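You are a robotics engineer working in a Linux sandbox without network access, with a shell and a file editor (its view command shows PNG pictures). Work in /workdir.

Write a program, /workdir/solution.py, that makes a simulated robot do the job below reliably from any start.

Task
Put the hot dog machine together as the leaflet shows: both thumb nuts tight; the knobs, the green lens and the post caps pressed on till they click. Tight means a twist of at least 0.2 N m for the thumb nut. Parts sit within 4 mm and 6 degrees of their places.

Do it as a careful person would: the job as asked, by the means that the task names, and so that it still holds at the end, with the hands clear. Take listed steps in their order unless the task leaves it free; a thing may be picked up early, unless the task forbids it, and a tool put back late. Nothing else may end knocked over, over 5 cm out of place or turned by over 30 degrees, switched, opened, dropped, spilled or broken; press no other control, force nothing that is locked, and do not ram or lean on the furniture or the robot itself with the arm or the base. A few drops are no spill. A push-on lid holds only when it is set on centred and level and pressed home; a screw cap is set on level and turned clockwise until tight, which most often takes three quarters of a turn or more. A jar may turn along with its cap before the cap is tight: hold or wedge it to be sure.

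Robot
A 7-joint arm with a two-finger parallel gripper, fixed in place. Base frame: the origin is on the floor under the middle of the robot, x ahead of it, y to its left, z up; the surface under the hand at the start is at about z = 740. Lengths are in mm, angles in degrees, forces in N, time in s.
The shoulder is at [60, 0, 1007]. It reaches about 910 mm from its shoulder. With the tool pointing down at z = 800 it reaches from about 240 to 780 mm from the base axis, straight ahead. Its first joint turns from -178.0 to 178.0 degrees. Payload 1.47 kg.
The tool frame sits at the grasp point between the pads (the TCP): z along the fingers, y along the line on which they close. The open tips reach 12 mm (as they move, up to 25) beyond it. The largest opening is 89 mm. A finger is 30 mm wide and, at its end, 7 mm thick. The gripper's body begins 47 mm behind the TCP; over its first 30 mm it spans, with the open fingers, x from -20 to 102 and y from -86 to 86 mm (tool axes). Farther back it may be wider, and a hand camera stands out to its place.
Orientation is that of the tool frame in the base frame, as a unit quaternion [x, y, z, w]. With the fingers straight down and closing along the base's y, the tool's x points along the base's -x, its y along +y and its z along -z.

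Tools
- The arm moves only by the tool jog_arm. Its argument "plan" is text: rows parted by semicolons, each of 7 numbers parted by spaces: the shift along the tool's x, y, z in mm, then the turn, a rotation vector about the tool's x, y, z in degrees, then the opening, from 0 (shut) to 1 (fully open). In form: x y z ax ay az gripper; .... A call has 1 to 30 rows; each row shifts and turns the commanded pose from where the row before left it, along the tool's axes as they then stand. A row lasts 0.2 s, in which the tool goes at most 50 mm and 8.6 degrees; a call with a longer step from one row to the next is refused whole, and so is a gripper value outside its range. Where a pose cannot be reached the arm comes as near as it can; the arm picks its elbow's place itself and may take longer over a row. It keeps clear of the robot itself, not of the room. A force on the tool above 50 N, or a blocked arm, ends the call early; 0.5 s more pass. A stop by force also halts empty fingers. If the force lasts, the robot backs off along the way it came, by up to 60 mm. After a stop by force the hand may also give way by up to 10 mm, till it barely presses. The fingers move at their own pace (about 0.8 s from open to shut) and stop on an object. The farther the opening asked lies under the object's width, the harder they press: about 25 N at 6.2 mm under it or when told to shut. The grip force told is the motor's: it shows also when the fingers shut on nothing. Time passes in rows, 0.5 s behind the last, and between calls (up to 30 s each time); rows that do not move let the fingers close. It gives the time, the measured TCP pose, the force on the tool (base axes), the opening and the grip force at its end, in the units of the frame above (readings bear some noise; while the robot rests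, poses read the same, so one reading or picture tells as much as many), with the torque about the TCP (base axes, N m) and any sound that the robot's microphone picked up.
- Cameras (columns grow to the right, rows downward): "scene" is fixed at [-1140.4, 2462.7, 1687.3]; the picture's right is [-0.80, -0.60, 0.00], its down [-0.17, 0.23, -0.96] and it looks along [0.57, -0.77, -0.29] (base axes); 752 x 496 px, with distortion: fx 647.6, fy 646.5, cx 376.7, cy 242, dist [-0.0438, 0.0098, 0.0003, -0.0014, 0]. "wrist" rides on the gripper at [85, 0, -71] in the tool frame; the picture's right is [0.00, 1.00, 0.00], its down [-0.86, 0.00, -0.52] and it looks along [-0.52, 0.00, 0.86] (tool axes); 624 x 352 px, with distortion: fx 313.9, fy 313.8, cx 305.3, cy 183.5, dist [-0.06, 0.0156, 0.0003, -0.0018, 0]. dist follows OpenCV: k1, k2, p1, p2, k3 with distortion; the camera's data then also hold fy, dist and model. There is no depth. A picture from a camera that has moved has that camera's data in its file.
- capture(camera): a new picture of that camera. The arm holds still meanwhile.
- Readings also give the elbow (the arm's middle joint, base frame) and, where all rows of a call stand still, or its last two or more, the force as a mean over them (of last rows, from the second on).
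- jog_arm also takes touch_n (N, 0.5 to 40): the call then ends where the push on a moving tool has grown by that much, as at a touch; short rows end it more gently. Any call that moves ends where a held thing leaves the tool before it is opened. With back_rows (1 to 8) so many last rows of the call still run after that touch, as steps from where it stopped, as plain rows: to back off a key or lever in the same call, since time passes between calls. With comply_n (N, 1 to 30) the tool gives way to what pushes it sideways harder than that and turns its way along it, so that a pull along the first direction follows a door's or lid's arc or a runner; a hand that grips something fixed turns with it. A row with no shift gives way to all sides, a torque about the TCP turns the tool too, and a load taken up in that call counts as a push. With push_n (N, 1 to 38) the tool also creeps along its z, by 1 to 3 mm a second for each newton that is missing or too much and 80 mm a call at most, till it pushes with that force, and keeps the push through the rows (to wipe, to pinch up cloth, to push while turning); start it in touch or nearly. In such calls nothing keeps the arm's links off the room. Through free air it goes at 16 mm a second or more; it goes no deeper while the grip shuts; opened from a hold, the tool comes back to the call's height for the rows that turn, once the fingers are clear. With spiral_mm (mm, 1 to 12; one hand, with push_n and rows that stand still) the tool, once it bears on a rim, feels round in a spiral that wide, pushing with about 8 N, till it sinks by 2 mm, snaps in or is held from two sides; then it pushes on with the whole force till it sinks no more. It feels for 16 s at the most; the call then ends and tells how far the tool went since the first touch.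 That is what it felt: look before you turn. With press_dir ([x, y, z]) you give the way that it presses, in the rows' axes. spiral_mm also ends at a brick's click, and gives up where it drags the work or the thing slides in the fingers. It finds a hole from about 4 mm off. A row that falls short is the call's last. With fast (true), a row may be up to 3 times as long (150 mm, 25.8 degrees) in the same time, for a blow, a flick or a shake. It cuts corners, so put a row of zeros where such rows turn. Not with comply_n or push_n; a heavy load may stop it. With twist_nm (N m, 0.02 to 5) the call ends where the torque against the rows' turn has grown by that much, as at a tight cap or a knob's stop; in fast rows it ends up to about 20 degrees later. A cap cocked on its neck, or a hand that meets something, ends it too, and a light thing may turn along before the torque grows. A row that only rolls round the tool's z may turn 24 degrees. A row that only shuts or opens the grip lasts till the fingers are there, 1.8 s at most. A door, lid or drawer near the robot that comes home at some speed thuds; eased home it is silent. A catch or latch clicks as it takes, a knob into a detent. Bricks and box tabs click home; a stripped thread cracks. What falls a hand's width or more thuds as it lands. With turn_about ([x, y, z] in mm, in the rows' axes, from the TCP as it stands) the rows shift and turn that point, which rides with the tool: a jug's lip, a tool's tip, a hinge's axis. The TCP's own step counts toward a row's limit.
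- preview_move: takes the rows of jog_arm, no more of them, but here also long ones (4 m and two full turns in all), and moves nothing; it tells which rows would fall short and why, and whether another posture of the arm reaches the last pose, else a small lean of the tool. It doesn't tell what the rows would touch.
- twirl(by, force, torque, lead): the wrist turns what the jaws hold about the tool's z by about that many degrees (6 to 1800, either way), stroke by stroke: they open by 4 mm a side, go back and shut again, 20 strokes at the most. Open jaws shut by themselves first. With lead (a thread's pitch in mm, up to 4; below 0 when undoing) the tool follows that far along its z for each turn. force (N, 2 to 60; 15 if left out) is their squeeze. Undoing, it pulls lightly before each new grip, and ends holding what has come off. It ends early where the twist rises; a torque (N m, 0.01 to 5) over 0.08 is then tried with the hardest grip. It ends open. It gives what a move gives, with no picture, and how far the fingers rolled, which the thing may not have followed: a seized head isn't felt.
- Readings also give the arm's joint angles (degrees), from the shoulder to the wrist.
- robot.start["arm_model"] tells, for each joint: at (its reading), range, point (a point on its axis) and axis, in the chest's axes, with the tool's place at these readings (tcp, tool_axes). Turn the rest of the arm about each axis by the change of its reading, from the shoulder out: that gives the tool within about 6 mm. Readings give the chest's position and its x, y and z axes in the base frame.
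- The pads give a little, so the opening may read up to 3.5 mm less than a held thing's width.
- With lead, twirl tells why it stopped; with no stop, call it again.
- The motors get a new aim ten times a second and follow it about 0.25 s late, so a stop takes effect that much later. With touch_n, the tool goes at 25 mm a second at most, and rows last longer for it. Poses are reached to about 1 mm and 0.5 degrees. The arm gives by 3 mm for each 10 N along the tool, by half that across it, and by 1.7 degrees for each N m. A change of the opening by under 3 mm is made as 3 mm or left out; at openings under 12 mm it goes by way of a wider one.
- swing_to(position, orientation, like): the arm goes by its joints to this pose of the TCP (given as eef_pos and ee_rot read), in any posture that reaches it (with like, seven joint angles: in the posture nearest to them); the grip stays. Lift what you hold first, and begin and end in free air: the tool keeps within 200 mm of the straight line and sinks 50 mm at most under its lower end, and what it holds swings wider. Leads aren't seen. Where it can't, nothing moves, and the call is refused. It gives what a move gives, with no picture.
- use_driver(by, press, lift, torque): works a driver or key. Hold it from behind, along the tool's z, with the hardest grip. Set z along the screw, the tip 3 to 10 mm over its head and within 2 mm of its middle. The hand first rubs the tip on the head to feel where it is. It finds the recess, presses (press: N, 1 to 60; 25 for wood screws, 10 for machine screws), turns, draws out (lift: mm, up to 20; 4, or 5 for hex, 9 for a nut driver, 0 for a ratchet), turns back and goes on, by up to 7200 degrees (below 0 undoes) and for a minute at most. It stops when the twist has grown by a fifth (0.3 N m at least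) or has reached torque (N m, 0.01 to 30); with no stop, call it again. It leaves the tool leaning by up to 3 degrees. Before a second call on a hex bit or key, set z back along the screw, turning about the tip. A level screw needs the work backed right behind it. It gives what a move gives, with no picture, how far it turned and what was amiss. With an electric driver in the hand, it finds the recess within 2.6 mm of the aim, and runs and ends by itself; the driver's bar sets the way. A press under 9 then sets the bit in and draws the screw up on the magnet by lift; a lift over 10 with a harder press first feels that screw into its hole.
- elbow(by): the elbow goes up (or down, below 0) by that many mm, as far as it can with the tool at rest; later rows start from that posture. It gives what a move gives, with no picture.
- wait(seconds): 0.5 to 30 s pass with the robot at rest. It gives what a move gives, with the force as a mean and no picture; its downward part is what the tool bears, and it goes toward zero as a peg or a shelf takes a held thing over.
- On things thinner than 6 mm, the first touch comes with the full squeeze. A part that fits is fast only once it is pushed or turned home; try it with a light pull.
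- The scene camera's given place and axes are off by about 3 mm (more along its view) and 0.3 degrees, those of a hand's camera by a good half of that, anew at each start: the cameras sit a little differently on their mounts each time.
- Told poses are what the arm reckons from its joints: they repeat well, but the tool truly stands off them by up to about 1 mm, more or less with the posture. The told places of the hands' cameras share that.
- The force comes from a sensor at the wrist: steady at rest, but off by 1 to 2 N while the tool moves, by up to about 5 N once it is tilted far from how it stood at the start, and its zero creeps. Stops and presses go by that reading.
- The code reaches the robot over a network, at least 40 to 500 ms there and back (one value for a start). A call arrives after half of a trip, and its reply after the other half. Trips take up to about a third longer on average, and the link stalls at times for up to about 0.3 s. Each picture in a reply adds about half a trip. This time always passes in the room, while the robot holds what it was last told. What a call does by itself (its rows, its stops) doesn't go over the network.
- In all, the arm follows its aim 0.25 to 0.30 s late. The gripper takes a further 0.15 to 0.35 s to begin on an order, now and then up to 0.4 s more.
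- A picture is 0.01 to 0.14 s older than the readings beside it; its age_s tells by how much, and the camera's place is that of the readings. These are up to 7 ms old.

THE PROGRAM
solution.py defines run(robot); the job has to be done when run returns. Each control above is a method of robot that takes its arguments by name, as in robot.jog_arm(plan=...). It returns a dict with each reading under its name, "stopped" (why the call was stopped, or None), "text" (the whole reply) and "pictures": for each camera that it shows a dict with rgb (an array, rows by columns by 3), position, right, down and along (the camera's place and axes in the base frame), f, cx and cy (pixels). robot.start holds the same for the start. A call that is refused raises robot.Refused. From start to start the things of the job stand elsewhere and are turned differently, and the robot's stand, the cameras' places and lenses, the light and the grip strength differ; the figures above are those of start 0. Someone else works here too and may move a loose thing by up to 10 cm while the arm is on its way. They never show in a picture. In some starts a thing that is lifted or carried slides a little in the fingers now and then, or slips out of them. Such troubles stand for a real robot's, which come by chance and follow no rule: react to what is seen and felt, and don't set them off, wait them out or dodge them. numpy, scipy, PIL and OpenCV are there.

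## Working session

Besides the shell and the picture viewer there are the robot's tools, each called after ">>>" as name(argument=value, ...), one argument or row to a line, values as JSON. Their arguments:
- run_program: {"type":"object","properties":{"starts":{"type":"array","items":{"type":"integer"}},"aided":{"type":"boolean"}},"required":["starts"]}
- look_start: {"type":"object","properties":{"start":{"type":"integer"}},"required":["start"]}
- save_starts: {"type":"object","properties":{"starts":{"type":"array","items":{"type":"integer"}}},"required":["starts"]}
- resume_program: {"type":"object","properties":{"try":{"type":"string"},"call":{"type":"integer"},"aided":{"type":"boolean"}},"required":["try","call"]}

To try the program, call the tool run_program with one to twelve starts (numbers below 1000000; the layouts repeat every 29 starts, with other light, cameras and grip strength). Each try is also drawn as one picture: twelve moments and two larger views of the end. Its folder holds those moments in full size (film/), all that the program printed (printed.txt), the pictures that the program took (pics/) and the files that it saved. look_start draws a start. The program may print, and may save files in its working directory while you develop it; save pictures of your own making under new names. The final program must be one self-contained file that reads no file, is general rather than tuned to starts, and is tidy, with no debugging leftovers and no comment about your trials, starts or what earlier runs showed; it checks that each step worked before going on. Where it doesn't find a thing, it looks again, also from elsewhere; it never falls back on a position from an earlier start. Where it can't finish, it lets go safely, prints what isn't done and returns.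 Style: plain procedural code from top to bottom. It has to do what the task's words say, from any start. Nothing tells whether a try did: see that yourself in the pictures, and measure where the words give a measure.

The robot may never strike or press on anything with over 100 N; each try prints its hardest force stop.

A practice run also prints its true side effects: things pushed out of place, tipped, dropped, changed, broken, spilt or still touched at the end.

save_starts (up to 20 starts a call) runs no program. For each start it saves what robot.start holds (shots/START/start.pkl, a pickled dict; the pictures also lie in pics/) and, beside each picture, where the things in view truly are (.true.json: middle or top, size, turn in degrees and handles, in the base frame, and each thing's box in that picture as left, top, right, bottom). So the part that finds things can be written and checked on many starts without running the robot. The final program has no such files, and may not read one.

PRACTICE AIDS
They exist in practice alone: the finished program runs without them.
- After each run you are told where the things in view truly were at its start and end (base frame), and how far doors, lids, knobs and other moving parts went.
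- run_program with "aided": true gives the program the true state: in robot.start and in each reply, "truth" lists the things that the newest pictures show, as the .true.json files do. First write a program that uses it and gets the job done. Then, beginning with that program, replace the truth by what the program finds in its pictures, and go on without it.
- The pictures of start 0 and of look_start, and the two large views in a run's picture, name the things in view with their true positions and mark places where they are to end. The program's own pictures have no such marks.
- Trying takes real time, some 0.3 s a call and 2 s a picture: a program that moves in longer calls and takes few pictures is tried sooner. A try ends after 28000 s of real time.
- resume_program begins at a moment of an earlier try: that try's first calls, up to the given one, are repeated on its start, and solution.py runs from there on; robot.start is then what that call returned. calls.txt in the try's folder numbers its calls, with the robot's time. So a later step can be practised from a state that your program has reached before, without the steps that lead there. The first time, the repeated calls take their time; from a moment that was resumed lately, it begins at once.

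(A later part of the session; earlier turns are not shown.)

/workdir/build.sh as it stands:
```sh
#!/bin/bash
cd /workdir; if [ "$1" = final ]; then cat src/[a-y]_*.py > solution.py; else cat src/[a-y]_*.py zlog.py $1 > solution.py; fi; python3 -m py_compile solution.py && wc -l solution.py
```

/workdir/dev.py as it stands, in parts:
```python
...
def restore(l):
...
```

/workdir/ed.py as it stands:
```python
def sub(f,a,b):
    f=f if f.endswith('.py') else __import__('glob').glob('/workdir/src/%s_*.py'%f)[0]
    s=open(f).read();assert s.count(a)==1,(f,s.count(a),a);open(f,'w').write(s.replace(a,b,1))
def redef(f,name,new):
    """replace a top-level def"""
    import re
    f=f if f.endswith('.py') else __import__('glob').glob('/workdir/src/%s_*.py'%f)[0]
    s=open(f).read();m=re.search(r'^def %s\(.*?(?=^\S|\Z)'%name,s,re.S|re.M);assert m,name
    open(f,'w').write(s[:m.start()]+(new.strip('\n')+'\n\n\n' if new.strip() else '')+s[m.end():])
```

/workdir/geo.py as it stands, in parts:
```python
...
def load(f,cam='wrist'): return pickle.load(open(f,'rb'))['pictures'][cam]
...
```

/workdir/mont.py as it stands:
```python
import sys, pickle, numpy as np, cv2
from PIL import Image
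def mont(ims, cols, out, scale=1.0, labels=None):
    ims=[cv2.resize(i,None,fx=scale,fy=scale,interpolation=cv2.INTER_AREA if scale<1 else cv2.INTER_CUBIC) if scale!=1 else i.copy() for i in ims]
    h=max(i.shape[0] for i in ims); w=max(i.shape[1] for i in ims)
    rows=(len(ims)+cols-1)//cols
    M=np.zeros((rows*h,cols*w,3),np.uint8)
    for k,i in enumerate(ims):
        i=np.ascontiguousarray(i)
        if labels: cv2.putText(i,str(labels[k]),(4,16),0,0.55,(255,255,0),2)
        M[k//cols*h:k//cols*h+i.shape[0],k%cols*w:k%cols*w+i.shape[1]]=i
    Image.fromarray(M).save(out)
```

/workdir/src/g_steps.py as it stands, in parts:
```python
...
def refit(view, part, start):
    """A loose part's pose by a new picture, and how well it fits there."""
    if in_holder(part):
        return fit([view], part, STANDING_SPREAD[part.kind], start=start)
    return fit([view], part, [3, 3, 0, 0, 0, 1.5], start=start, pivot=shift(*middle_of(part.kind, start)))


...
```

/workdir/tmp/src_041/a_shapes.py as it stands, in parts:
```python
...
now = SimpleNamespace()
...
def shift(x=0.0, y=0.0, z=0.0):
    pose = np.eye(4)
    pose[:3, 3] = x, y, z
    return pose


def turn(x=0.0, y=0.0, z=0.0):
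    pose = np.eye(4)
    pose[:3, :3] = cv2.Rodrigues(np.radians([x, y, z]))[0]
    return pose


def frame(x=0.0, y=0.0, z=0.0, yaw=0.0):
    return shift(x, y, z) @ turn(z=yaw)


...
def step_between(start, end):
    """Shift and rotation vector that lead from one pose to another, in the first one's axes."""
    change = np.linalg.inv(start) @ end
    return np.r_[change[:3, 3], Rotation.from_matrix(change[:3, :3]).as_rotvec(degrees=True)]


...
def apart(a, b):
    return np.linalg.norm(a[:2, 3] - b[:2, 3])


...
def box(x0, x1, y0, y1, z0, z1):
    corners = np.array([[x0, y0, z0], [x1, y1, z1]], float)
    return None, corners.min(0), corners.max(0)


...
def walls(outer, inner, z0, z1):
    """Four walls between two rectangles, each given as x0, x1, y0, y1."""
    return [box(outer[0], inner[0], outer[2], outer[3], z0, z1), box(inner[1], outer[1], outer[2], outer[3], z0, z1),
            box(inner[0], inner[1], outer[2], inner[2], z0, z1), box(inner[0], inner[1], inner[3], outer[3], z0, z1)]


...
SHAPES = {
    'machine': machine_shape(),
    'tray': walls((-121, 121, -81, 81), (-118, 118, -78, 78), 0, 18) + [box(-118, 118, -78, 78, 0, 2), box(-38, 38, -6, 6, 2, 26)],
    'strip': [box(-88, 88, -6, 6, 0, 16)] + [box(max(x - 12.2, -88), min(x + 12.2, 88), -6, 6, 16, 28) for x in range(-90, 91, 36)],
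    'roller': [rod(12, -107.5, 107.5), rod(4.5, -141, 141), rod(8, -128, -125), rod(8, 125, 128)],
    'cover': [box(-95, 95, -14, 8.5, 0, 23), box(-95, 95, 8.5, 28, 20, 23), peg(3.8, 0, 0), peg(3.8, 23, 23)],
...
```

View /workdir/tmp/a.png

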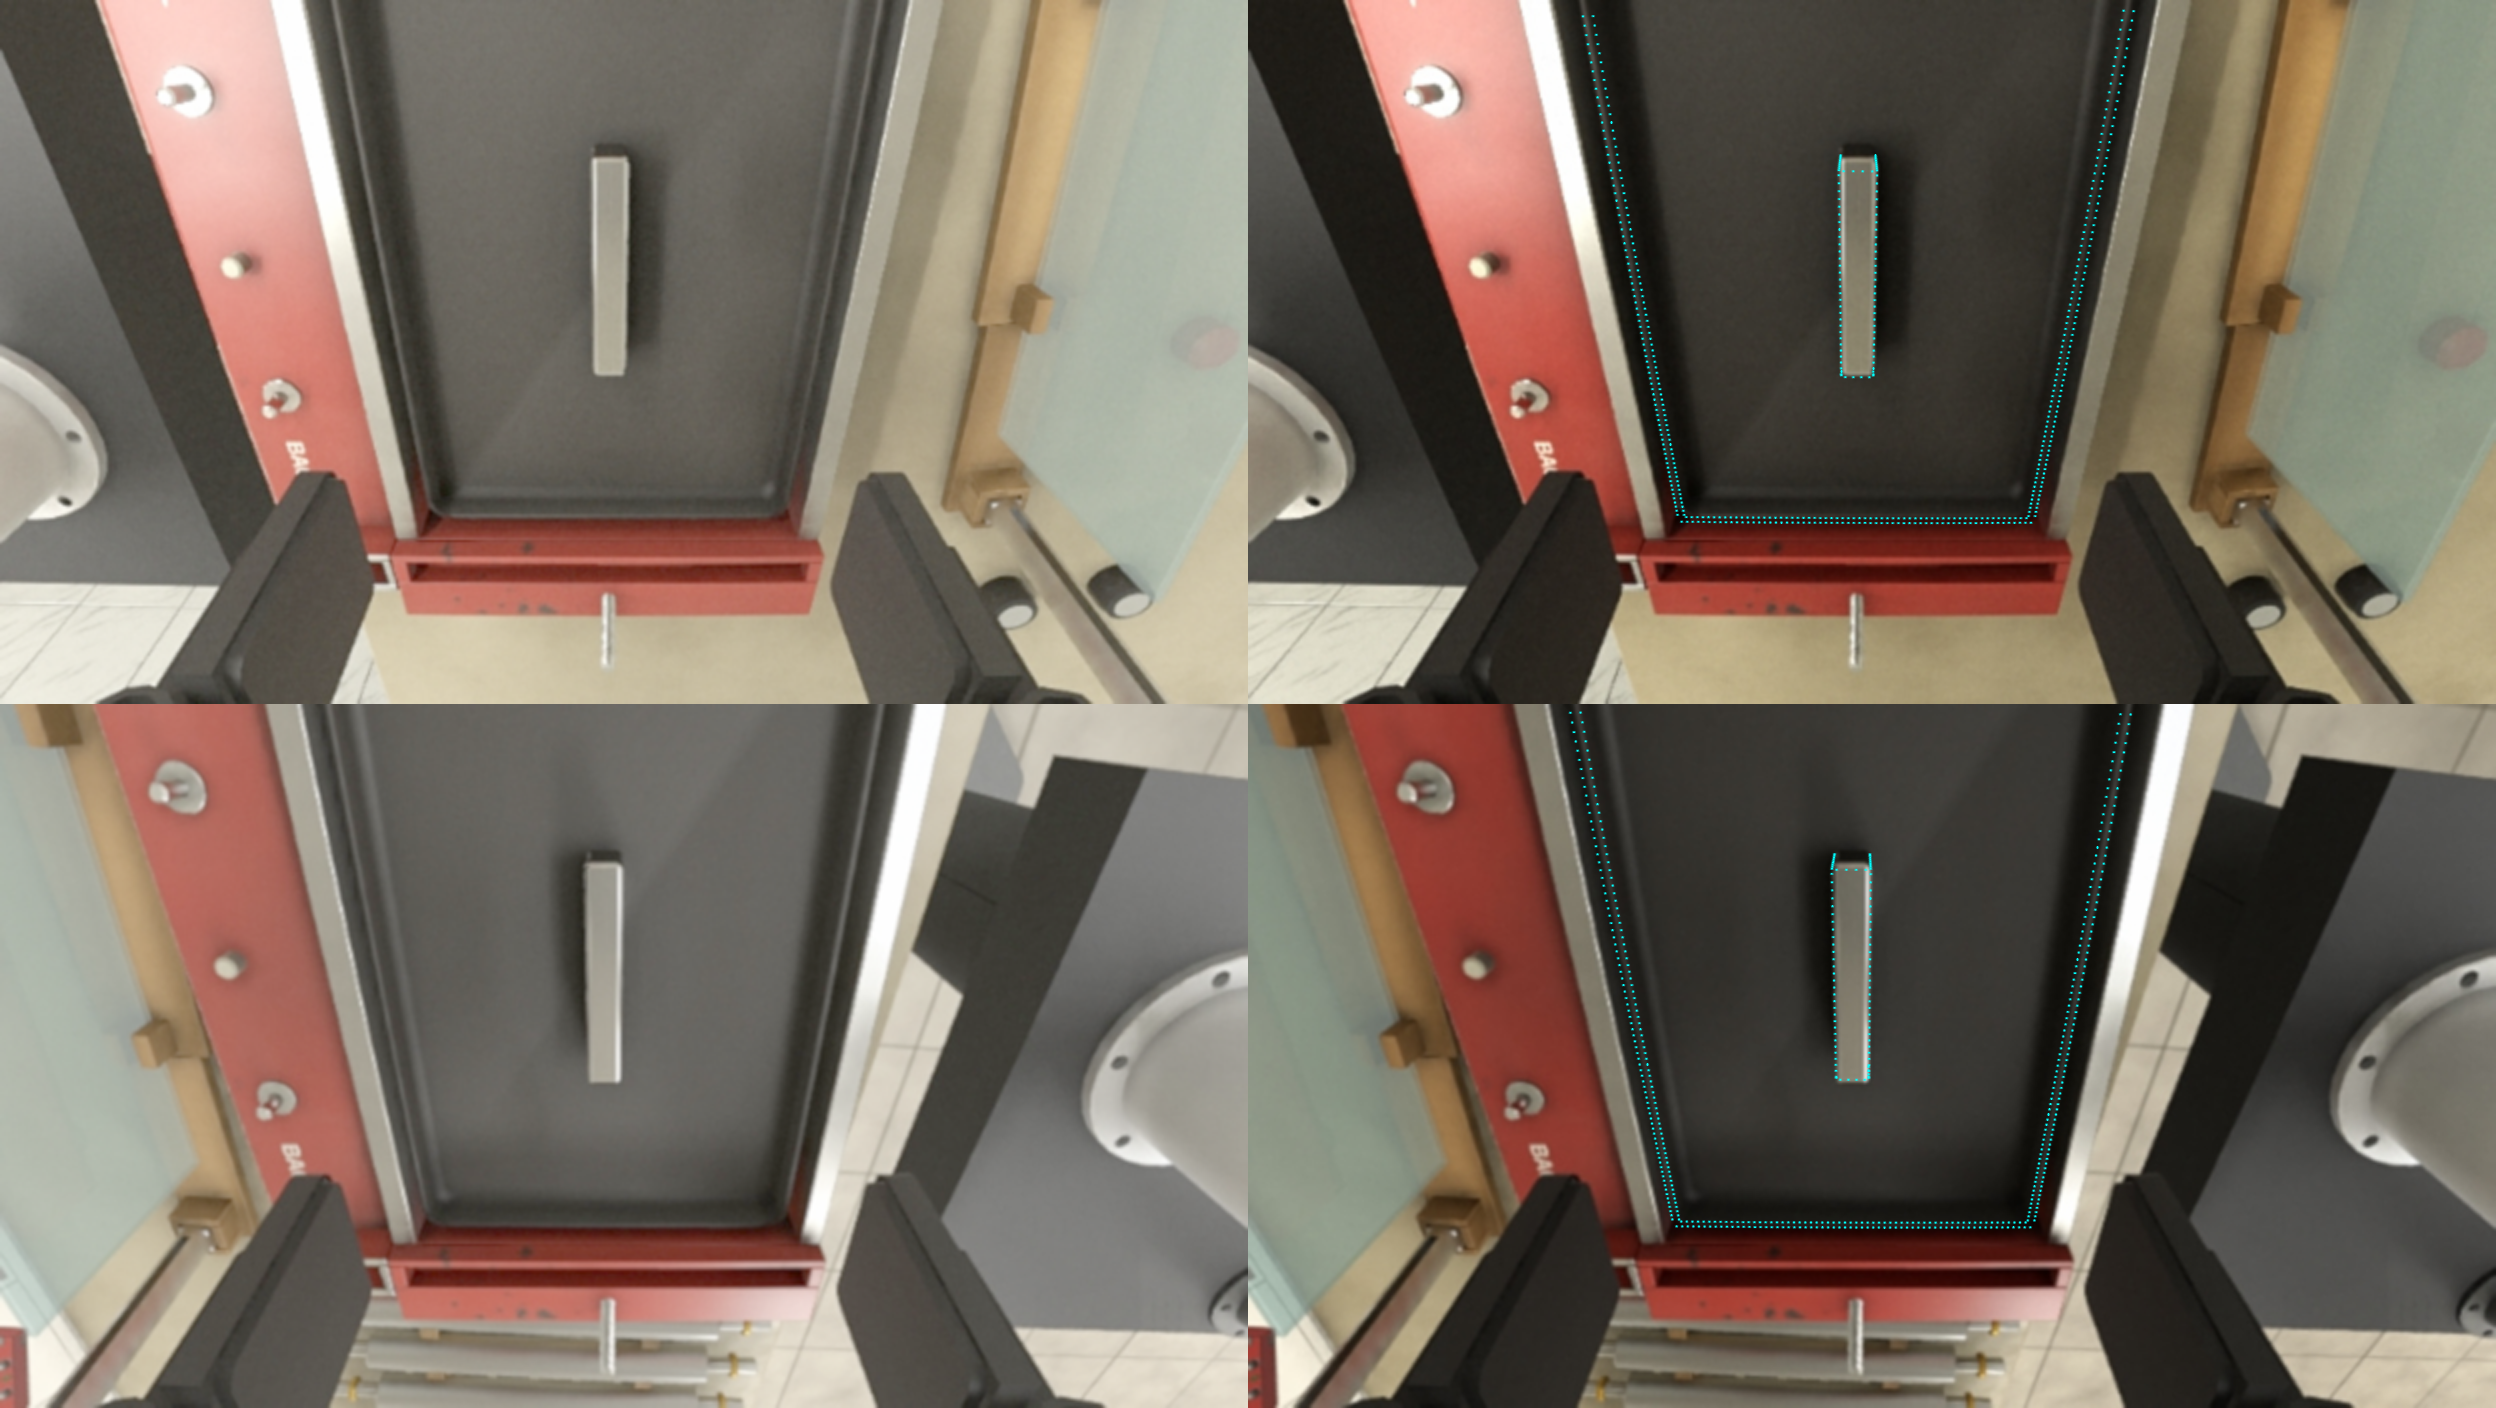

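```bash
cd /workdir && export OMP_NUM_THREADS=1 && cat > t68.py <<'E'
from dev import *
D=[]
for f in sorted(glob.glob('runs/04[13]*/log.pkl')+glob.glob('runs/039*/log.pkl')+glob.glob('runs/02[67]*/log.pkl')):
    L=pickle.load(open(f,'rb'))
    for l in L:
        T=[t for t in l['truth'] or [] if t['name']=='grease tray']
        if l['tag'].endswith('tray') and T and ('look_above' in l['tag'] or 'pick_up' in l['tag']) and T[0]['tilt']==0:
            D.append((l,T[0]))
pickle.dump(D,open('tmp/trayviews.pkl','wb'));print(len(D))
E
python3 t68.py; cat > t69.py <<'E'
from dev import *
D=pickle.load(open('tmp/trayviews.pkl','rb'))
def shape(h,t,e=121,w=81): return walls((-e, e, -w, w), (-e+t, e-t, -w+t, w-t), 0, 18) + [box(-e+t, e-t, -w+t, w-t, 0, 2), box(-h, h, -6, 6, 2, 26)]
rng=np.random.default_rng(0)
for h,t,e in ((38,3,121),(40,3,121),(40,0.5,121),(39.5,0.5,121),(40,0.5,120.3),(40,1.5,121)):
    SHAPES['tray']=shape(h,t,e,e-40);R={};Q={};B={}
    for l,T in D:
        v=restore(l);tr=[x for x in now.things if x.kind=='tray'][0]
        true=frame(*T['centre'][:2],T['centre'][2]-13,T['yaw'])
        if true[:3,0]@v.tool[:3,0]<0: true=true@turn(z=180)
        key=('well' if T['centre'][2]>790 else 'table')+('_far' if 'look_above' in l['tag'] else '_near')
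        if apart(tr.pose,true)>6: 
            B.setdefault(key,[]).append(refit(v,tr,tr.pose)[1]);continue
        for dx in (-2,2):
            p,q=refit(v,tr,true@shift(dx));R.setdefault(key,[]).append(step_between(true,p)[:2]);Q.setdefault(key,[]).append(q)
    print(h,t,e)
    for k in R: print('  ',k,len(R[k]),'mean',np.mean(R[k],0),'sd',np.std(R[k],0),'max',np.abs(R[k]).max(0),'q',np.percentile(Q[k],[0,10,50]),'moved q',np.array(B.get(k,[])))
E
python3 t69.py
```

```text
96
38 3 121
   table_far 82 mean [-0.51  0.13] sd [1.36 0.6 ] max [3.21 2.03] q [0.71 0.93 0.99] moved q []
   table_near 78 mean [0.09 0.05] sd [1.89 0.58] max [3.2  1.23] q [0.48 0.65 0.75] moved q [0.]
   well_far 24 mean [-0.68  0.16] sd [1.3  0.67] max [2.71 1.69] q [0.95 1.   1.09] moved q []
   well_near 6 mean [ 0.43 -0.03] sd [1.84 0.72] max [2.28 0.99] q [0.51 0.54 0.58] moved q []
40 3 121
   table_far 82 mean [0.56 0.14] sd [0.62 0.6 ] max [1.73 2.03] q [0.73 0.91 0.98] moved q []
   table_near 78 mean [-0.63  0.07] sd [0.8  0.58] max [2.33 1.2 ] q [0.48 0.64 0.76] moved q [0.]
   well_far 24 mean [0.24 0.16] sd [0.57 0.67] max [2.33 1.68] q [1.01 1.02 1.13] moved q []
   well_near 6 mean [-1.   -0.04] sd [1.16 0.7 ] max [2.44 0.96] q [0.51 0.53 0.57] moved q []
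40 0.5 121
   table_far 82 mean [0.63 0.16] sd [0.69 0.58] max [1.87 1.85] q [0.94 1.15 1.34] moved q []
   table_near 78 mean [-0.63  0.1 ] sd [0.79 0.57] max [2.33 1.23] q [0.41 0.72 0.94] moved q [0.]
   well_far 24 mean [0.09 0.26] sd [0.2  0.85] max [0.42 2.02] q [1.14 1.16 1.23] moved q []
   well_near 6 mean [-0.99  0.05] sd [1.16 0.74] max [2.43 1.07] q [0.51 0.51 0.69] moved q []
39.5 0.5 121
   table_far 82 mean [0.61 0.16] sd [0.68 0.58] max [1.85 1.91] q [0.95 1.18 1.34] moved q []
   table_near 78 mean [-0.42  0.1 ] sd [0.98 0.57] max [2.38 1.27] q [0.46 0.72 0.94] moved q [0.]
   well_far 24 mean [0.1  0.26] sd [0.19 0.85] max [0.41 2.03] q [1.16 1.16 1.23] moved q []
   well_near 6 mean [-0.51  0.06] sd [1.14 0.74] max [1.93 1.06] q [0.53 0.54 0.65] moved q []
40 0.5 120.3
   table_far 82 mean [-0.05 -0.51] sd [0.68 0.53] max [1.56 1.44] q [0.85 1.01 1.11] moved q []
   table_near 78 mean [-0.61 -0.5 ] sd [0.8  0.57] max [2.35 1.43] q [0.61 0.72 0.87] moved q [0.]
   well_far 24 mean [-0.58  0.34] sd [0.23 0.62] max [0.99 1.61] q [0.91 0.99 1.05] moved q []
   well_near 6 mean [-0.99  0.26] sd [1.15 0.46] max [2.38 0.92] q [0.66 0.66 0.72] moved q []
40 1.5 121
   table_far 82 mean [0.1 0.1] sd [0.61 0.51] max [1.45 1.21] q [0.74 0.84 1.03] moved q []
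   table_near 78 mean [-0.63 -0.07] sd [0.8 0.6] max [2.32 1.33] q [0.69 0.76 1.  ] moved q [0.]
   well_far 24 mean [-0.05  0.15] sd [0.22 0.61] max [0.49 1.48] q [0.84 0.94 1.06] moved q []
   well_near 6 mean [-1.    0.05] sd [1.16 0.83] max [2.43 1.25] q [0.73 0.75 0.77] moved q []
```

```bash
cd /workdir && export OMP_NUM_THREADS=1 && cat > t70.py <<'E'
from dev import *
D=pickle.load(open('tmp/trayviews.pkl','rb'))
def shape(h,t,e=121,w=81): return walls((-e, e, -w, w), (-e+t, e-t, -w+t, w-t), 0, 18) + [box(-e+t, e-t, -w+t, w-t, 0, 2), box(-h, h, -6, 6, 2, 26)]
for h,t,e in ((38,3,121),(40,1.5,121)):
    SHAPES['tray']=shape(h,t,e,e-40);Q={};B={};E={}
    for l,T in D[::2]+D[1::6]:
        v=restore(l);tr=[x for x in now.things if x.kind=='tray'][0]
        true=frame(*T['centre'][:2],T['centre'][2]-13,T['yaw'])
        if true[:3,0]@v.tool[:3,0]<0: true=true@turn(z=180)
        key=('far' if 'look_above' in l['tag'] else 'near')
        if apart(tr.pose,true)>6: continue
        p,q=refit(v,tr,true);Q.setdefault(key,[]).append(q);E.setdefault(key,[]).append(step_between(true,p)[0])
        for dx in (-40,-20,20,40):
            p,q=refit(v,tr,true@shift(dx));B.setdefault(key,[]).append(q)
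    print(h,t,e)
    for k in Q: print('  ',k,len(Q[k]),'q',np.percentile(Q[k],[0,10,50]),'x err',np.percentile(E[k],[0,50,100]),'slid q',np.percentile(B[k],[10,50,90,100]))
E
python3 t70.py
```

```text
38 3 121
   far 39 q [0.72 0.86 0.99] x err [-2.39 -0.83  0.84] slid q [0.53 0.77 0.99 1.1 ]
   near 25 q [0.54 0.6  0.7 ] x err [-1.31  0.25  1.24] slid q [0.35 0.58 0.74 0.83]
40 1.5 121
   far 39 q [0.75 0.85 1.03] x err [-0.85  0.11  1.37] slid q [0.47 0.71 0.98 1.4 ]
   near 25 q [0.7  0.76 0.96] x err [-1.39 -0.02  1.01] slid q [0.51 0.84 1.01 1.09]
```

```bash
cd /workdir && python3 - <<'E'
from ed import *
sub('a',"walls((-121, 121, -81, 81), (-118, 118, -78, 78), 0, 18) + [box(-118, 118, -78, 78, 0, 2), box(-38, 38, -6, 6, 2, 26)]",
 "walls((-121, 121, -81, 81), (-119.5, 119.5, -79.5, 79.5), 0, 18) + [box(-119.5, 119.5, -79.5, 79.5, 0, 2), box(-40, 40, -6, 6, 2, 26)]")
E
./build.sh; python3 -c "print([(s,s%29) for s in (225,226,227,228,229,230,231,232,235,236,237,239)])"
```

```text
1749 solution.py
[(225, 22), (226, 23), (227, 24), (228, 25), (229, 26), (230, 27), (231, 28), (232, 0), (235, 3), (236, 4), (237, 5), (239, 7)]
```

>>> run_program(
  starts=[225,226,227,228,229,230,231,232,235,236,237,239],
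)

```text
start 225: the program ran to its end; ended at 1820 s after 638 calls; force stops 0; side effects: dog cap0 on the floor; picture: runs/044_start225/film.png
truly, at the start (base frame, mm): hot dog machine middle [339.0, 44.0, 800.0], turned -92.0 degrees; grease tray middle [411.0, -229.0, 753.0], turned 2.0 degrees; steel roller middle [319.0, 466.0, 764.0], turned 2.0 degrees; steel roller middle [320.0, 424.0, 764.0], turned 2.0 degrees; steel roller middle [321.0, 380.0, 764.0], turned 2.0 degrees; steel roller middle [323.0, 334.0, 764.0], turned 2.0 degrees; steel roller middle [324.0, 290.0, 764.0], turned 2.0 degrees; bearing strip middle [330.0, 558.0, 754.0], turned -77.0 degrees; bearing cover middle [321.0, -362.0, 751.0], turned -91.0 degrees; guard post middle [544.0, 313.0, 823.0], turned 90.0 degrees; bearing strip middle [344.0, 651.0, 754.0], turned 92.0 degrees; bearing cover middle [576.0, -514.0, 751.0], turned 95.0 degrees; guard post middle [546.0, -61.0, 823.0], turned -90.0 degrees; guard pane middle [548.0, 126.0, 804.0], turned -90.0 degrees; thumb nut middle [265.0, -530.0, 747.0], turned 139.0 degrees; heat knob middle [704.0, -372.0, 750.0], turned -38.0 degrees
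truly, at the end (base frame, mm): hot dog machine middle [340.0, 44.0, 800.0], turned -92.0 degrees; grease tray middle [373.0, 43.0, 803.0], turned 88.0 degrees; steel roller middle [443.0, 41.0, 835.0], turned 88.0 degrees; steel roller middle [407.0, 42.0, 835.0], turned 88.0 degrees; steel roller middle [372.0, 42.0, 835.0], turned 88.0 degrees; steel roller middle [335.0, 44.0, 835.0], turned 88.0 degrees; steel roller middle [299.0, 45.0, 835.0], turned 88.0 degrees; bearing strip middle [375.0, 179.0, 829.0], turned -92.0 degrees; bearing cover middle [375.0, 187.0, 836.0], turned 88.0 degrees; guard post middle [263.0, 194.0, 870.0], turned 88.0 degrees; bearing strip middle [367.0, -92.0, 829.0], turned -92.0 degrees; bearing cover middle [368.0, -101.0, 836.0], turned -92.0 degrees; guard post middle [254.0, -102.0, 870.0], turned -92.0 degrees; guard pane middle [259.0, 46.0, 877.0], turned -92.0 degrees; thumb nut middle [368.0, -108.0, 855.0], turned -156.0 degrees; heat knob middle [232.0, -13.0, 807.0], turned -167.0 degrees
Trouble: the arm was stopped on its way
Trouble: the arm was stopped on its way
Trouble: the arm was stopped on its way
Trouble: the arm was stopped on its way
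Trouble: the arm was stopped on its way
Trouble: the arm was stopped on its way
Trouble: the arm was stopped on its way
Trouble: the arm was stopped on its way
Trouble: the arm was stopped on its way
Trouble: the arm was stopped on its way
Trouble: the arm was stopped on its way
Trouble: the arm was stopped on its way
Trouble: the arm was stopped on its way
Trouble: the arm was stopped on its way
Trouble: the arm was stopped on its way
Trouble: the arm was stopped on its way
Trouble: the arm was stopped on its way
Trouble: the arm was stopped on its way
Trouble: the arm was stopped on its way
Not done: cap
done 19 calls 635 pics 68 cpu 124

start 226: the program ran to its end; ended at 1630 s after 590 calls; force stops 0; side effects: none; picture: runs/044_start226/film.png
truly, at the start (base frame, mm): hot dog machine middle [375.0, 194.0, 800.0], turned -92.0 degrees; grease tray middle [355.0, -80.0, 753.0], turned 0.0 degrees; steel roller middle [386.0, 612.0, 764.0], turned -1.0 degrees; steel roller middle [385.0, 570.0, 764.0], turned -1.0 degrees; steel roller middle [465.0, 524.0, 763.0], turned -2.0 degrees; steel roller middle [383.0, 480.0, 764.0], turned -1.0 degrees; steel roller middle [382.0, 436.0, 764.0], turned -1.0 degrees; bearing strip middle [383.0, 693.0, 754.0], turned -92.0 degrees; bearing cover middle [706.0, -224.0, 751.0], turned -121.0 degrees; guard post middle [585.0, 330.0, 823.0], turned 85.0 degrees; bearing strip middle [310.0, 766.0, 754.0], turned 117.0 degrees; bearing cover middle [341.0, -353.0, 751.0], turned 64.0 degrees; guard post middle [554.0, -43.0, 823.0], turned -95.0 degrees; guard pane middle [572.0, 144.0, 804.0], turned -95.0 degrees; heat knob middle [679.0, 5.0, 750.0], turned -68.0 degrees; heat knob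 middle [337.0, -240.0, 750.0], turned -118.0 degrees
truly, at the end (base frame, mm): hot dog machine middle [375.0, 194.0, 800.0], turned -92.0 degrees; grease tray middle [407.0, 194.0, 803.0], turned 87.0 degrees; steel roller middle [407.0, 193.0, 835.0], turned 88.0 degrees; steel roller middle [443.0, 191.0, 835.0], turned 88.0 degrees; steel roller middle [480.0, 189.0, 835.0], turned 88.0 degrees; steel roller middle [371.0, 194.0, 835.0], turned 88.0 degrees; steel roller middle [335.0, 196.0, 835.0], turned 88.0 degrees; bearing strip middle [402.0, 57.0, 829.0], turned -93.0 degrees; bearing cover middle [402.0, 49.0, 836.0], turned -92.0 degrees; guard post middle [301.0, 345.0, 870.0], turned 88.0 degrees; bearing cover middle [413.0, 336.0, 836.0], turned 88.0 degrees; guard post middle [289.0, 49.0, 870.0], turned -92.0 degrees; guard pane middle [295.0, 197.0, 877.0], turned -92.0 degrees; thumb nut middle [401.0, 42.0, 855.0], turned -54.0 degrees; heat knob middle [273.0, 258.0, 807.0], turned -12.0 degrees; post cap middle [301.0, 345.0, 945.0], turned -143.0 degrees
The hot dog machine is put together.
done 20 calls 587 pics 68 cpu 158

start 227: the program ran to its end; ended at 1719 s after 598 calls; force stops 0; side effects: none; picture: runs/044_start227/film.png
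truly, at the start (base frame, mm): hot dog machine middle [368.0, 196.0, 800.0], turned -96.0 degrees; grease tray middle [340.0, -87.0, 753.0], turned -4.0 degrees; steel roller middle [344.0, 604.0, 764.0], turned 3.0 degrees; steel roller middle [346.0, 562.0, 764.0], turned 3.0 degrees; steel roller middle [348.0, 518.0, 764.0], turned 3.0 degrees; steel roller middle [351.0, 472.0, 764.0], turned 3.0 degrees; steel roller middle [353.0, 428.0, 764.0], turned 3.0 degrees; bearing strip middle [395.0, 765.0, 754.0], turned -94.0 degrees; bearing cover middle [330.0, -213.0, 751.0], turned -90.0 degrees; guard post middle [592.0, 407.0, 823.0], turned 86.0 degrees; bearing strip middle [462.0, 696.0, 754.0], turned -72.0 degrees; bearing cover middle [271.0, -380.0, 751.0], turned -23.0 degrees; guard post middle [564.0, 34.0, 823.0], turned -94.0 degrees; guard pane middle [581.0, 221.0, 804.0], turned -94.0 degrees; thumb nut middle [510.0, -128.0, 747.0], turned -156.0 degrees; heat knob middle [399.0, -407.0, 750.0], turned 11.0 degrees
truly, at the end (base frame, mm): hot dog machine middle [368.0, 196.0, 800.0], turned -96.0 degrees; grease tray middle [401.0, 193.0, 803.0], turned 84.0 degrees; steel roller middle [401.0, 193.0, 835.0], turned 84.0 degrees; steel roller middle [364.0, 197.0, 835.0], turned 84.0 degrees; steel roller middle [328.0, 200.0, 835.0], turned 84.0 degrees; steel roller middle [471.0, 186.0, 835.0], turned 84.0 degrees; steel roller middle [435.0, 189.0, 835.0], turned 84.0 degrees; bearing strip middle [387.0, 58.0, 829.0], turned 84.0 degrees; bearing cover middle [415.0, 337.0, 836.0], turned 84.0 degrees; guard post middle [302.0, 351.0, 870.0], turned 84.0 degrees; bearing cover middle [388.0, 50.0, 836.0], turned -95.0 degrees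; guard post middle [274.0, 57.0, 870.0], turned -96.0 degrees; guard pane middle [288.0, 205.0, 877.0], turned -95.0 degrees; thumb nut middle [415.0, 343.0, 855.0], turned -122.0 degrees; heat knob middle [257.0, 146.0, 807.0], turned 96.0 degrees; post cap middle [302.0, 351.0, 945.0], turned -30.0 degrees
Trouble: the strip is not where it was
The hot dog machine is put together.
done 20 calls 595 pics 76 cpu 151

start 228: the program ran to its end; ended at 1520 s after 541 calls; force stops 0; side effects: none; picture: runs/044_start228/film.png
truly, at the start (base frame, mm): hot dog machine middle [410.0, 44.0, 800.0], turned -88.0 degrees; grease tray middle [444.0, -229.0, 753.0], turned -1.0 degrees; steel roller middle [436.0, 445.0, 764.0], turned -7.0 degrees; steel roller middle [431.0, 404.0, 764.0], turned -7.0 degrees; steel roller middle [425.0, 360.0, 764.0], turned -7.0 degrees; steel roller middle [419.0, 314.0, 764.0], turned -7.0 degrees; steel roller middle [413.0, 271.0, 764.0], turned -7.0 degrees; bearing strip middle [464.0, 527.0, 754.0], turned -89.0 degrees; bearing cover middle [453.0, -374.0, 751.0], turned -83.0 degrees; guard post middle [619.0, 248.0, 823.0], turned 91.0 degrees; bearing strip middle [391.0, 645.0, 754.0], turned -51.0 degrees; guard post middle [626.0, -126.0, 823.0], turned -89.0 degrees; guard pane middle [625.0, 61.0, 804.0], turned -89.0 degrees; thumb nut middle [459.0, -474.0, 747.0], turned 139.0 degrees; heat knob middle [727.0, 38.0, 750.0], turned 123.0 degrees; post cap middle [632.0, -276.0, 748.0], turned -77.0 degrees
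truly, at the end (base frame, mm): hot dog machine middle [410.0, 44.0, 800.0], turned -88.0 degrees; grease tray middle [443.0, 46.0, 803.0], turned 92.0 degrees; steel roller middle [478.0, 47.0, 835.0], turned 92.0 degrees; steel roller middle [442.0, 46.0, 835.0], turned 92.0 degrees; steel roller middle [406.0, 44.0, 835.0], turned 92.0 degrees; steel roller middle [370.0, 43.0, 835.0], turned 92.0 degrees; steel roller middle [514.0, 47.0, 835.0], turned 92.0 degrees; bearing strip middle [438.0, 181.0, 829.0], turned -88.0 degrees; bearing cover middle [447.0, -98.0, 836.0], turned -88.0 degrees; guard post middle [325.0, 190.0, 870.0], turned 92.0 degrees; bearing cover middle [439.0, 189.0, 836.0], turned 92.0 degrees; guard post middle [335.0, -106.0, 870.0], turned -88.0 degrees; guard pane middle [329.0, 42.0, 877.0], turned -88.0 degrees; heat knob middle [303.0, 101.0, 807.0], turned 141.0 degrees; post cap middle [325.0, 190.0, 945.0], turned -15.0 degrees; thumb nut middle [438.0, 196.0, 855.0], turned 94.0 degrees
The hot dog machine is put together.
done 20 calls 541 pics 60 cpu 121

start 229: the program ran to its end; ended at 1503 s after 544 calls; force stops 0; side effects: none; picture: runs/044_start229/film.png
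truly, at the start (base frame, mm): hot dog machine middle [390.0, -8.0, 800.0], turned -93.0 degrees; grease tray middle [442.0, -280.0, 753.0], turned 0.0 degrees; steel roller middle [443.0, 399.0, 764.0], turned -14.0 degrees; steel roller middle [432.0, 359.0, 764.0], turned -14.0 degrees; steel roller middle [421.0, 316.0, 764.0], turned -14.0 degrees; steel roller middle [410.0, 271.0, 764.0], turned -14.0 degrees; steel roller middle [399.0, 229.0, 764.0], turned -14.0 degrees; bearing strip middle [371.0, 603.0, 754.0], turned 95.0 degrees; bearing cover middle [317.0, -474.0, 751.0], turned -172.0 degrees; guard post middle [605.0, 187.0, 823.0], turned 90.0 degrees; bearing strip middle [342.0, 545.0, 754.0], turned 93.0 degrees; bearing cover middle [525.0, -562.0, 751.0], turned -82.0 degrees; guard post middle [605.0, -187.0, 823.0], turned -90.0 degrees; guard pane middle [607.0, 0.0, 804.0], turned -90.0 degrees; thumb nut middle [627.0, -240.0, 747.0], turned -61.0 degrees; heat knob middle [711.0, -231.0, 750.0], turned -148.0 degrees
truly, at the end (base frame, mm): hot dog machine middle [390.0, -8.0, 800.0], turned -93.0 degrees; grease tray middle [423.0, -9.0, 803.0], turned 87.0 degrees; steel roller middle [493.0, -13.0, 835.0], turned 87.0 degrees; steel roller middle [457.0, -11.0, 835.0], turned 87.0 degrees; steel roller middle [421.0, -9.0, 835.0], turned 87.0 degrees; steel roller middle [385.0, -7.0, 835.0], turned 87.0 degrees; steel roller middle [349.0, -5.0, 835.0], turned 87.0 degrees; bearing strip middle [428.0, 126.0, 829.0], turned 87.0 degrees; bearing cover middle [429.0, 134.0, 836.0], turned 87.0 degrees; guard post middle [316.0, 144.0, 870.0], turned 87.0 degrees; bearing cover middle [416.0, -153.0, 836.0], turned -93.0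 degrees; guard post middle [302.0, -152.0, 870.0], turned -93.0 degrees; guard pane middle [308.0, -5.0, 877.0], turned -93.0 degrees; heat knob middle [281.0, -63.0, 807.0], turned -151.0 degrees; post cap middle [316.0, 144.0, 945.0], turned -11.0 degrees; thumb nut middle [429.0, 141.0, 855.0], turned -66.0 degrees
The hot dog machine is put together.
done 20 calls 540 pics 60 cpu 124

start 230: the program ran to its end; ended at 1505 s after 565 calls; force stops 0; side effects: none; picture: runs/044_start230/film.png
truly, at the start (base frame, mm): hot dog machine middle [393.0, 108.0, 800.0], turned -86.0 degrees; grease tray middle [418.0, -181.0, 753.0], turned 1.0 degrees; steel roller middle [440.0, 584.0, 752.0], turned -178.0 degrees; steel roller middle [354.0, 492.0, 764.0], turned -1.0 degrees; steel roller middle [353.0, 448.0, 764.0], turned -1.0 degrees; steel roller middle [352.0, 402.0, 764.0], turned -1.0 degrees; steel roller middle [351.0, 358.0, 764.0], turned -1.0 degrees; bearing strip middle [377.0, 681.0, 754.0], turned -84.0 degrees; bearing cover middle [445.0, -303.0, 751.0], turned -90.0 degrees; guard post middle [604.0, 314.0, 823.0], turned 86.0 degrees; bearing strip middle [398.0, 627.0, 754.0], turned -84.0 degrees; bearing cover middle [418.0, -460.0, 751.0], turned 76.0 degrees; guard post middle [574.0, -59.0, 823.0], turned -94.0 degrees; guard pane middle [592.0, 127.0, 804.0], turned -94.0 degrees; thumb nut middle [609.0, -238.0, 747.0], turned 31.0 degrees; heat knob middle [671.0, 8.0, 750.0], turned -27.0 degrees
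truly, at the end (base frame, mm): hot dog machine middle [393.0, 108.0, 800.0], turned -86.0 degrees; grease tray middle [426.0, 111.0, 803.0], turned 94.0 degrees; steel roller middle [496.0, 116.0, 835.0], turned -86.0 degrees; steel roller middle [460.0, 113.0, 835.0], turned 94.0 degrees; steel roller middle [425.0, 110.0, 835.0], turned 94.0 degrees; steel roller middle [389.0, 108.0, 835.0], turned 94.0 degrees; steel roller middle [353.0, 105.0, 835.0], turned 94.0 degrees; bearing cover middle [437.0, -32.0, 836.0], turned -86.0 degrees; guard post middle [302.0, 250.0, 870.0], turned 94.0 degrees; bearing strip middle [415.0, 246.0, 829.0], turned 94.0 degrees; bearing cover middle [415.0, 254.0, 836.0], turned 94.0 degrees; guard post middle [324.0, -46.0, 870.0], turned -86.0 degrees; guard pane middle [313.0, 102.0, 877.0], turned -86.0 degrees; heat knob middle [284.0, 160.0, 807.0], turned 8.0 degrees; post cap middle [302.0, 250.0, 945.0], turned -20.0 degrees; thumb nut middle [414.0, 261.0, 855.0], turned -145.0 degrees
Trouble: the cover is not where it was
The hot dog machine is put together.
done 20 calls 562 pics 68 cpu 126

start 231: the program ran to its end; ended at 1554 s after 545 calls; force stops 0; side effects: none; picture: runs/044_start231/film.png
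truly, at the start (base frame, mm): hot dog machine middle [346.0, 114.0, 800.0], turned -90.0 degrees; grease tray middle [337.0, -160.0, 753.0], turned 2.0 degrees; steel roller middle [364.0, 503.0, 764.0], turned 2.0 degrees; steel roller middle [365.0, 462.0, 764.0], turned 2.0 degrees; steel roller middle [366.0, 418.0, 764.0], turned 2.0 degrees; steel roller middle [368.0, 372.0, 764.0], turned 2.0 degrees; steel roller middle [369.0, 328.0, 764.0], turned 2.0 degrees; bearing strip middle [373.0, 592.0, 754.0], turned 104.0 degrees; bearing cover middle [379.0, -316.0, 751.0], turned -82.0 degrees; guard post middle [556.0, 300.0, 823.0], turned 94.0 degrees; bearing strip middle [585.0, 558.0, 754.0], turned 14.0 degrees; bearing cover middle [290.0, -461.0, 751.0], turned 43.0 degrees; guard post middle [583.0, -73.0, 823.0], turned -86.0 degrees; guard pane middle [572.0, 114.0, 804.0], turned -86.0 degrees; thumb nut middle [448.0, -401.0, 747.0], turned -95.0 degrees; heat knob middle [612.0, -239.0, 750.0], turned 122.0 degrees
truly, at the end (base frame, mm): hot dog machine middle [346.0, 114.0, 800.0], turned -90.0 degrees; grease tray middle [379.0, 115.0, 803.0], turned 90.0 degrees; steel roller middle [413.0, 115.0, 835.0], turned 90.0 degrees; steel roller middle [378.0, 114.0, 835.0], turned 90.0 degrees; steel roller middle [342.0, 114.0, 835.0], turned 90.0 degrees; steel roller middle [305.0, 114.0, 835.0], turned 90.0 degrees; steel roller middle [449.0, 114.0, 835.0], turned 90.0 degrees; bearing strip middle [378.0, 250.0, 829.0], turned 90.0 degrees; bearing cover middle [380.0, -29.0, 836.0], turned -90.0 degrees; guard post middle [265.0, 262.0, 870.0], turned 90.0 degrees; bearing strip middle [378.0, -21.0, 829.0], turned 90.0 degrees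; bearing cover middle [379.0, 258.0, 836.0], turned 90.0 degrees; guard post middle [266.0, -34.0, 870.0], turned -90.0 degrees; guard pane middle [265.0, 114.0, 877.0], turned -90.0 degrees; thumb nut middle [378.0, 265.0, 855.0], turned -29.0 degrees; heat knob middle [240.0, 174.0, 807.0], turned -162.0 degrees
The hot dog machine is put together.
done 20 calls 544 pics 60 cpu 126

start 232: the program ran to its end; ended at 1802 s after 613 calls; force stops 0; side effects: none; picture: runs/044_start232/film.png
truly, at the start (base frame, mm): hot dog machine middle [375.0, 118.0, 800.0], turned -90.0 degrees; grease tray middle [410.0, -187.0, 753.0], turned -177.0 degrees; steel roller middle [368.0, 511.0, 764.0], turned -1.0 degrees; steel roller middle [367.0, 469.0, 764.0], turned -1.0 degrees; steel roller middle [365.0, 425.0, 764.0], turned -1.0 degrees; steel roller middle [364.0, 379.0, 764.0], turned -1.0 degrees; steel roller middle [363.0, 335.0, 764.0], turned -1.0 degrees; bearing strip middle [413.0, 700.0, 754.0], turned 80.0 degrees; bearing cover middle [404.0, -323.0, 751.0], turned -86.0 degrees; guard post middle [583.0, 334.0, 823.0], turned 96.0 degrees; bearing strip middle [349.0, 600.0, 754.0], turned 88.0 degrees; bearing cover middle [380.0, -388.0, 751.0], turned -90.0 degrees; guard post middle [624.0, -38.0, 823.0], turned -84.0 degrees; guard pane middle [606.0, 148.0, 804.0], turned -84.0 degrees; post cap middle [711.0, 56.0, 748.0], turned -7.0 degrees; heat knob middle [747.0, -130.0, 750.0], turned -63.0 degrees
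truly, at the end (base frame, mm): hot dog machine middle [375.0, 118.0, 800.0], turned -90.0 degrees; grease tray middle [408.0, 117.0, 803.0], turned -90.0 degrees; steel roller middle [442.0, 117.0, 835.0], turned 90.0 degrees; steel roller middle [407.0, 117.0, 835.0], turned 90.0 degrees; steel roller middle [370.0, 117.0, 835.0], turned 90.0 degrees; steel roller middle [335.0, 117.0, 835.0], turned 90.0 degrees; steel roller middle [479.0, 117.0, 835.0], turned 90.0 degrees; bearing strip middle [407.0, -18.0, 829.0], turned 90.0 degrees; bearing cover middle [408.0, 261.0, 836.0], turned 90.0 degrees; guard post middle [295.0, 266.0, 870.0], turned 90.0 degrees; bearing strip middle [407.0, 253.0, 829.0], turned 90.0 degrees; bearing cover middle [408.0, -26.0, 836.0], turned -90.0 degrees; guard post middle [294.0, -30.0, 870.0], turned -90.0 degrees; guard pane middle [294.0, 118.0, 877.0], turned -90.0 degrees; thumb nut middle [408.0, 269.0, 855.0], turned -172.0 degrees; heat knob middle [269.0, 58.0, 807.0], turned 177.0 degrees
Trouble: the strip is not where it was
The hot dog machine is put together.
done 20 calls 610 pics 76 cpu 150

start 235: the program ran to its end; ended at 2085 s after 763 calls; force stops 0; side effects: none; picture: runs/044_start235/film.png
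truly, at the start (base frame, mm): hot dog machine middle [399.0, 1.0, 800.0], turned -89.0 degrees; grease tray middle [408.0, -282.0, 753.0], turned -1.0 degrees; steel roller middle [403.0, 416.0, 764.0], turned 1.0 degrees; steel roller middle [403.0, 374.0, 764.0], turned 1.0 degrees; steel roller middle [403.0, 330.0, 764.0], turned 1.0 degrees; steel roller middle [404.0, 284.0, 764.0], turned 1.0 degrees; steel roller middle [404.0, 240.0, 764.0], turned 1.0 degrees; bearing strip middle [354.0, 496.0, 754.0], turned 88.0 degrees; bearing cover middle [374.0, -408.0, 751.0], turned -93.0 degrees; guard post middle [572.0, 148.0, 823.0], turned 93.0 degrees; bearing strip middle [353.0, 568.0, 754.0], turned 113.0 degrees; bearing cover middle [373.0, -486.0, 751.0], turned -92.0 degrees; guard post middle [591.0, -226.0, 823.0], turned -87.0 degrees; guard pane middle [584.0, -39.0, 804.0], turned -87.0 degrees; thumb nut middle [796.0, -248.0, 747.0], turned 29.0 degrees; heat knob middle [555.0, -420.0, 750.0], turned -3.0 degrees
truly, at the end (base frame, mm): hot dog machine middle [399.0, 1.0, 800.0], turned -89.0 degrees; grease tray middle [431.0, 2.0, 803.0], turned 91.0 degrees; steel roller middle [502.0, 2.0, 835.0], turned -89.0 degrees; steel roller middle [466.0, 2.0, 835.0], turned -89.0 degrees; steel roller middle [430.0, 1.0, 835.0], turned -89.0 degrees; steel roller middle [394.0, 2.0, 835.0], turned -89.0 degrees; steel roller middle [358.0, 1.0, 835.0], turned -89.0 degrees; bearing strip middle [432.0, -133.0, 829.0], turned 91.0 degrees; bearing cover middle [429.0, 145.0, 836.0], turned 90.0 degrees; guard post middle [317.0, 148.0, 870.0], turned 91.0 degrees; bearing strip middle [429.0, 137.0, 829.0], turned 90.0 degrees; bearing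 cover middle [433.0, -142.0, 836.0], turned -90.0 degrees; guard post middle [319.0, -148.0, 870.0], turned -89.0 degrees; guard pane middle [318.0, 1.0, 877.0], turned -90.0 degrees; heat knob middle [292.0, 60.0, 807.0], turned 93.0 degrees; post cap middle [319.0, -147.0, 945.0], turned -134.0 degrees
Trouble: the tray is not where it was
Trouble: the arm was stopped on its way
Trouble: the arm was stopped on its way
Trouble: the knob is not where it was
Trouble: the arm was stopped on its way
find holder 0 of 1
The hot dog machine is put together.
done 20 calls 760 pics 114 cpu 165

start 236: the program ran to its end; ended at 1551 s after 566 calls; force stops 0; side effects: none; picture: runs/044_start236/film.png
truly, at the start (base frame, mm): hot dog machine middle [424.0, 8.0, 800.0], turned -94.0 degrees; grease tray middle [381.0, -274.0, 753.0], turned 4.0 degrees; steel roller middle [472.0, 410.0, 764.0], turned -1.0 degrees; steel roller middle [472.0, 368.0, 764.0], turned -1.0 degrees; steel roller middle [471.0, 324.0, 764.0], turned -1.0 degrees; steel roller middle [470.0, 278.0, 764.0], turned -1.0 degrees; steel roller middle [470.0, 234.0, 764.0], turned -1.0 degrees; bearing strip middle [398.0, 484.0, 754.0], turned -97.0 degrees; bearing cover middle [397.0, -408.0, 751.0], turned -96.0 degrees; guard post middle [626.0, 179.0, 823.0], turned 88.0 degrees; bearing strip middle [475.0, 558.0, 754.0], turned 99.0 degrees; bearing cover middle [350.0, -502.0, 751.0], turned -79.0 degrees; guard post middle [612.0, -194.0, 823.0], turned -92.0 degrees; guard pane middle [621.0, -8.0, 804.0], turned -92.0 degrees; thumb nut middle [394.0, -577.0, 747.0], turned -49.0 degrees; heat knob middle [572.0, -469.0, 750.0], turned 162.0 degrees
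truly, at the end (base frame, mm): hot dog machine middle [424.0, 8.0, 800.0], turned -94.0 degrees; grease tray middle [457.0, 5.0, 803.0], turned 85.0 degrees; steel roller middle [527.0, 0.0, 835.0], turned 86.0 degrees; steel roller middle [491.0, 3.0, 835.0], turned 86.0 degrees; steel roller middle [455.0, 5.0, 835.0], turned 86.0 degrees; steel roller middle [419.0, 8.0, 835.0], turned 86.0 degrees; steel roller middle [384.0, 11.0, 835.0], turned 86.0 degrees; bearing cover middle [468.0, 148.0, 836.0], turned 86.0 degrees; guard post middle [356.0, 162.0, 870.0], turned 86.0 degrees; bearing strip middle [467.0, 140.0, 829.0], turned 86.0 degrees; bearing cover middle [445.0, -138.0, 836.0], turned -95.0 degrees; guard post middle [332.0, -134.0, 870.0], turned -94.0 degrees; guard pane middle [344.0, 15.0, 877.0], turned -95.0 degrees; thumb nut middle [468.0, 156.0, 855.0], turned 16.0 degrees; heat knob middle [314.0, -44.0, 807.0], turned -158.0 degrees; post cap middle [332.0, -134.0, 945.0], turned 9.0 degrees
The hot dog machine is put together.
done 20 calls 566 pics 60 cpu 119

start 237: the program ran to its end; ended at 1390 s after 545 calls; force stops 0; side effects: none; picture: runs/044_start237/film.png
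truly, at the start (base frame, mm): hot dog machine middle [345.0, -201.0, 800.0], turned 44.0 degrees; grease tray middle [157.0, -400.0, 753.0], turned -46.0 degrees; steel roller middle [694.0, 42.0, 764.0], turned -58.0 degrees; steel roller middle [659.0, 20.0, 764.0], turned -58.0 degrees; steel roller middle [621.0, -3.0, 764.0], turned -58.0 degrees; steel roller middle [582.0, -28.0, 764.0], turned -58.0 degrees; steel roller middle [545.0, -51.0, 764.0], turned -58.0 degrees; bearing strip middle [785.0, 159.0, 754.0], turned -138.0 degrees; bearing cover middle [33.0, -483.0, 751.0], turned -122.0 degrees; guard post middle [631.0, -225.0, 823.0], turned 45.0 degrees; bearing strip middle [849.0, 6.0, 754.0], turned -129.0 degrees; bearing cover middle [3.0, -692.0, 751.0], turned 35.0 degrees; guard post middle [366.0, -489.0, 823.0], turned -135.0 degrees; guard pane middle [500.0, -359.0, 804.0], turned -135.0 degrees; thumb nut middle [151.0, -697.0, 747.0], turned 60.0 degrees; heat knob middle [351.0, -607.0, 750.0], turned 9.0 degrees
truly, at the end (base frame, mm): hot dog machine middle [345.0, -201.0, 800.0], turned 44.0 degrees; grease tray middle [323.0, -177.0, 803.0], turned 44.0 degrees; steel roller middle [273.0, -125.0, 835.0], turned 44.0 degrees; steel roller middle [298.0, -151.0, 835.0], turned 44.0 degrees; steel roller middle [323.0, -178.0, 835.0], turned 44.0 degrees; steel roller middle [348.0, -203.0, 835.0], turned 44.0 degrees; steel roller middle [373.0, -230.0, 835.0], turned 44.0 degrees; bearing strip middle [225.0, -271.0, 829.0], turned -136.0 degrees; bearing cover middle [219.0, -277.0, 836.0], turned -137.0 degrees; guard post middle [507.0, -157.0, 870.0], turned 44.0 degrees; bearing cover middle [426.0, -78.0, 836.0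], turned 44.0 degrees; guard post middle [293.0, -361.0, 870.0], turned -136.0 degrees; guard pane middle [400.0, -259.0, 877.0], turned -136.0 degrees; thumb nut middle [432.0, -73.0, 855.0], turned 147.0 degrees; heat knob middle [374.0, -318.0, 807.0], turned 24.0 degrees; post cap middle [507.0, -157.0, 945.0], turned 177.0 degrees
Trouble: the nut is not where it was
The hot dog machine is put together.
done 20 calls 545 pics 67 cpu 126

start 239: the program ran to its end; ended at 1769 s after 665 calls; force stops 0; side effects: none; picture: runs/044_start239/film.png
truly, at the start (base frame, mm): hot dog machine middle [394.0, -113.0, 800.0], turned -89.0 degrees; grease tray middle [410.0, -386.0, 753.0], turned -3.0 degrees; steel roller middle [386.0, 287.0, 764.0], turned 11.0 degrees; steel roller middle [394.0, 246.0, 764.0], turned 11.0 degrees; steel roller middle [402.0, 202.0, 764.0], turned 11.0 degrees; steel roller middle [411.0, 157.0, 764.0], turned 11.0 degrees; steel roller middle [419.0, 114.0, 764.0], turned 11.0 degrees; bearing strip middle [340.0, 372.0, 754.0], turned -83.0 degrees; bearing cover middle [444.0, -523.0, 751.0], turned -95.0 degrees; guard post middle [617.0, 90.0, 823.0], turned 89.0 degrees; bearing strip middle [400.0, 490.0, 754.0], turned -134.0 degrees; bearing cover middle [430.0, -670.0, 751.0], turned -29.0 degrees; guard post middle [608.0, -284.0, 823.0], turned -91.0 degrees; guard pane middle [615.0, -97.0, 804.0], turned -91.0 degrees; heat knob middle [657.0, -466.0, 750.0], turned 45.0 degrees; heat knob middle [716.0, -259.0, 750.0], turned 45.0 degrees
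truly, at the end (base frame, mm): hot dog machine middle [394.0, -113.0, 800.0], turned -89.0 degrees; grease tray middle [426.0, -112.0, 803.0], turned -89.0 degrees; steel roller middle [498.0, -111.0, 835.0], turned -89.0 degrees; steel roller middle [462.0, -112.0, 835.0], turned -89.0 degrees; steel roller middle [390.0, -113.0, 835.0], turned -89.0 degrees; steel roller middle [354.0, -114.0, 835.0], turned -89.0 degrees; steel roller middle [426.0, -112.0, 835.0], turned -89.0 degrees; bearing strip middle [423.0, 23.0, 829.0], turned -89.0 degrees; bearing cover middle [423.0, 31.0, 836.0], turned 91.0 degrees; guard post middle [311.0, 33.0, 870.0], turned 91.0 degrees; bearing cover middle [429.0, -256.0, 836.0], turned -89.0 degrees; guard post middle [317.0, -263.0, 870.0], turned -89.0 degrees; guard pane middle [314.0, -114.0, 877.0], turned -89.0 degrees; thumb nut middle [430.0, -264.0, 855.0], turned 103.0 degrees; heat knob middle [290.0, -175.0, 807.0], turned -179.0 degrees; post cap middle [311.0, 33.0, 945.0], turned 55.0 degrees
Trouble: the fingers missed the tray
Trouble: the cover is not where it was
Trouble: the cover is not where it was
The hot dog machine is put together.
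done 20 calls 661 pics 91 cpu 143
```

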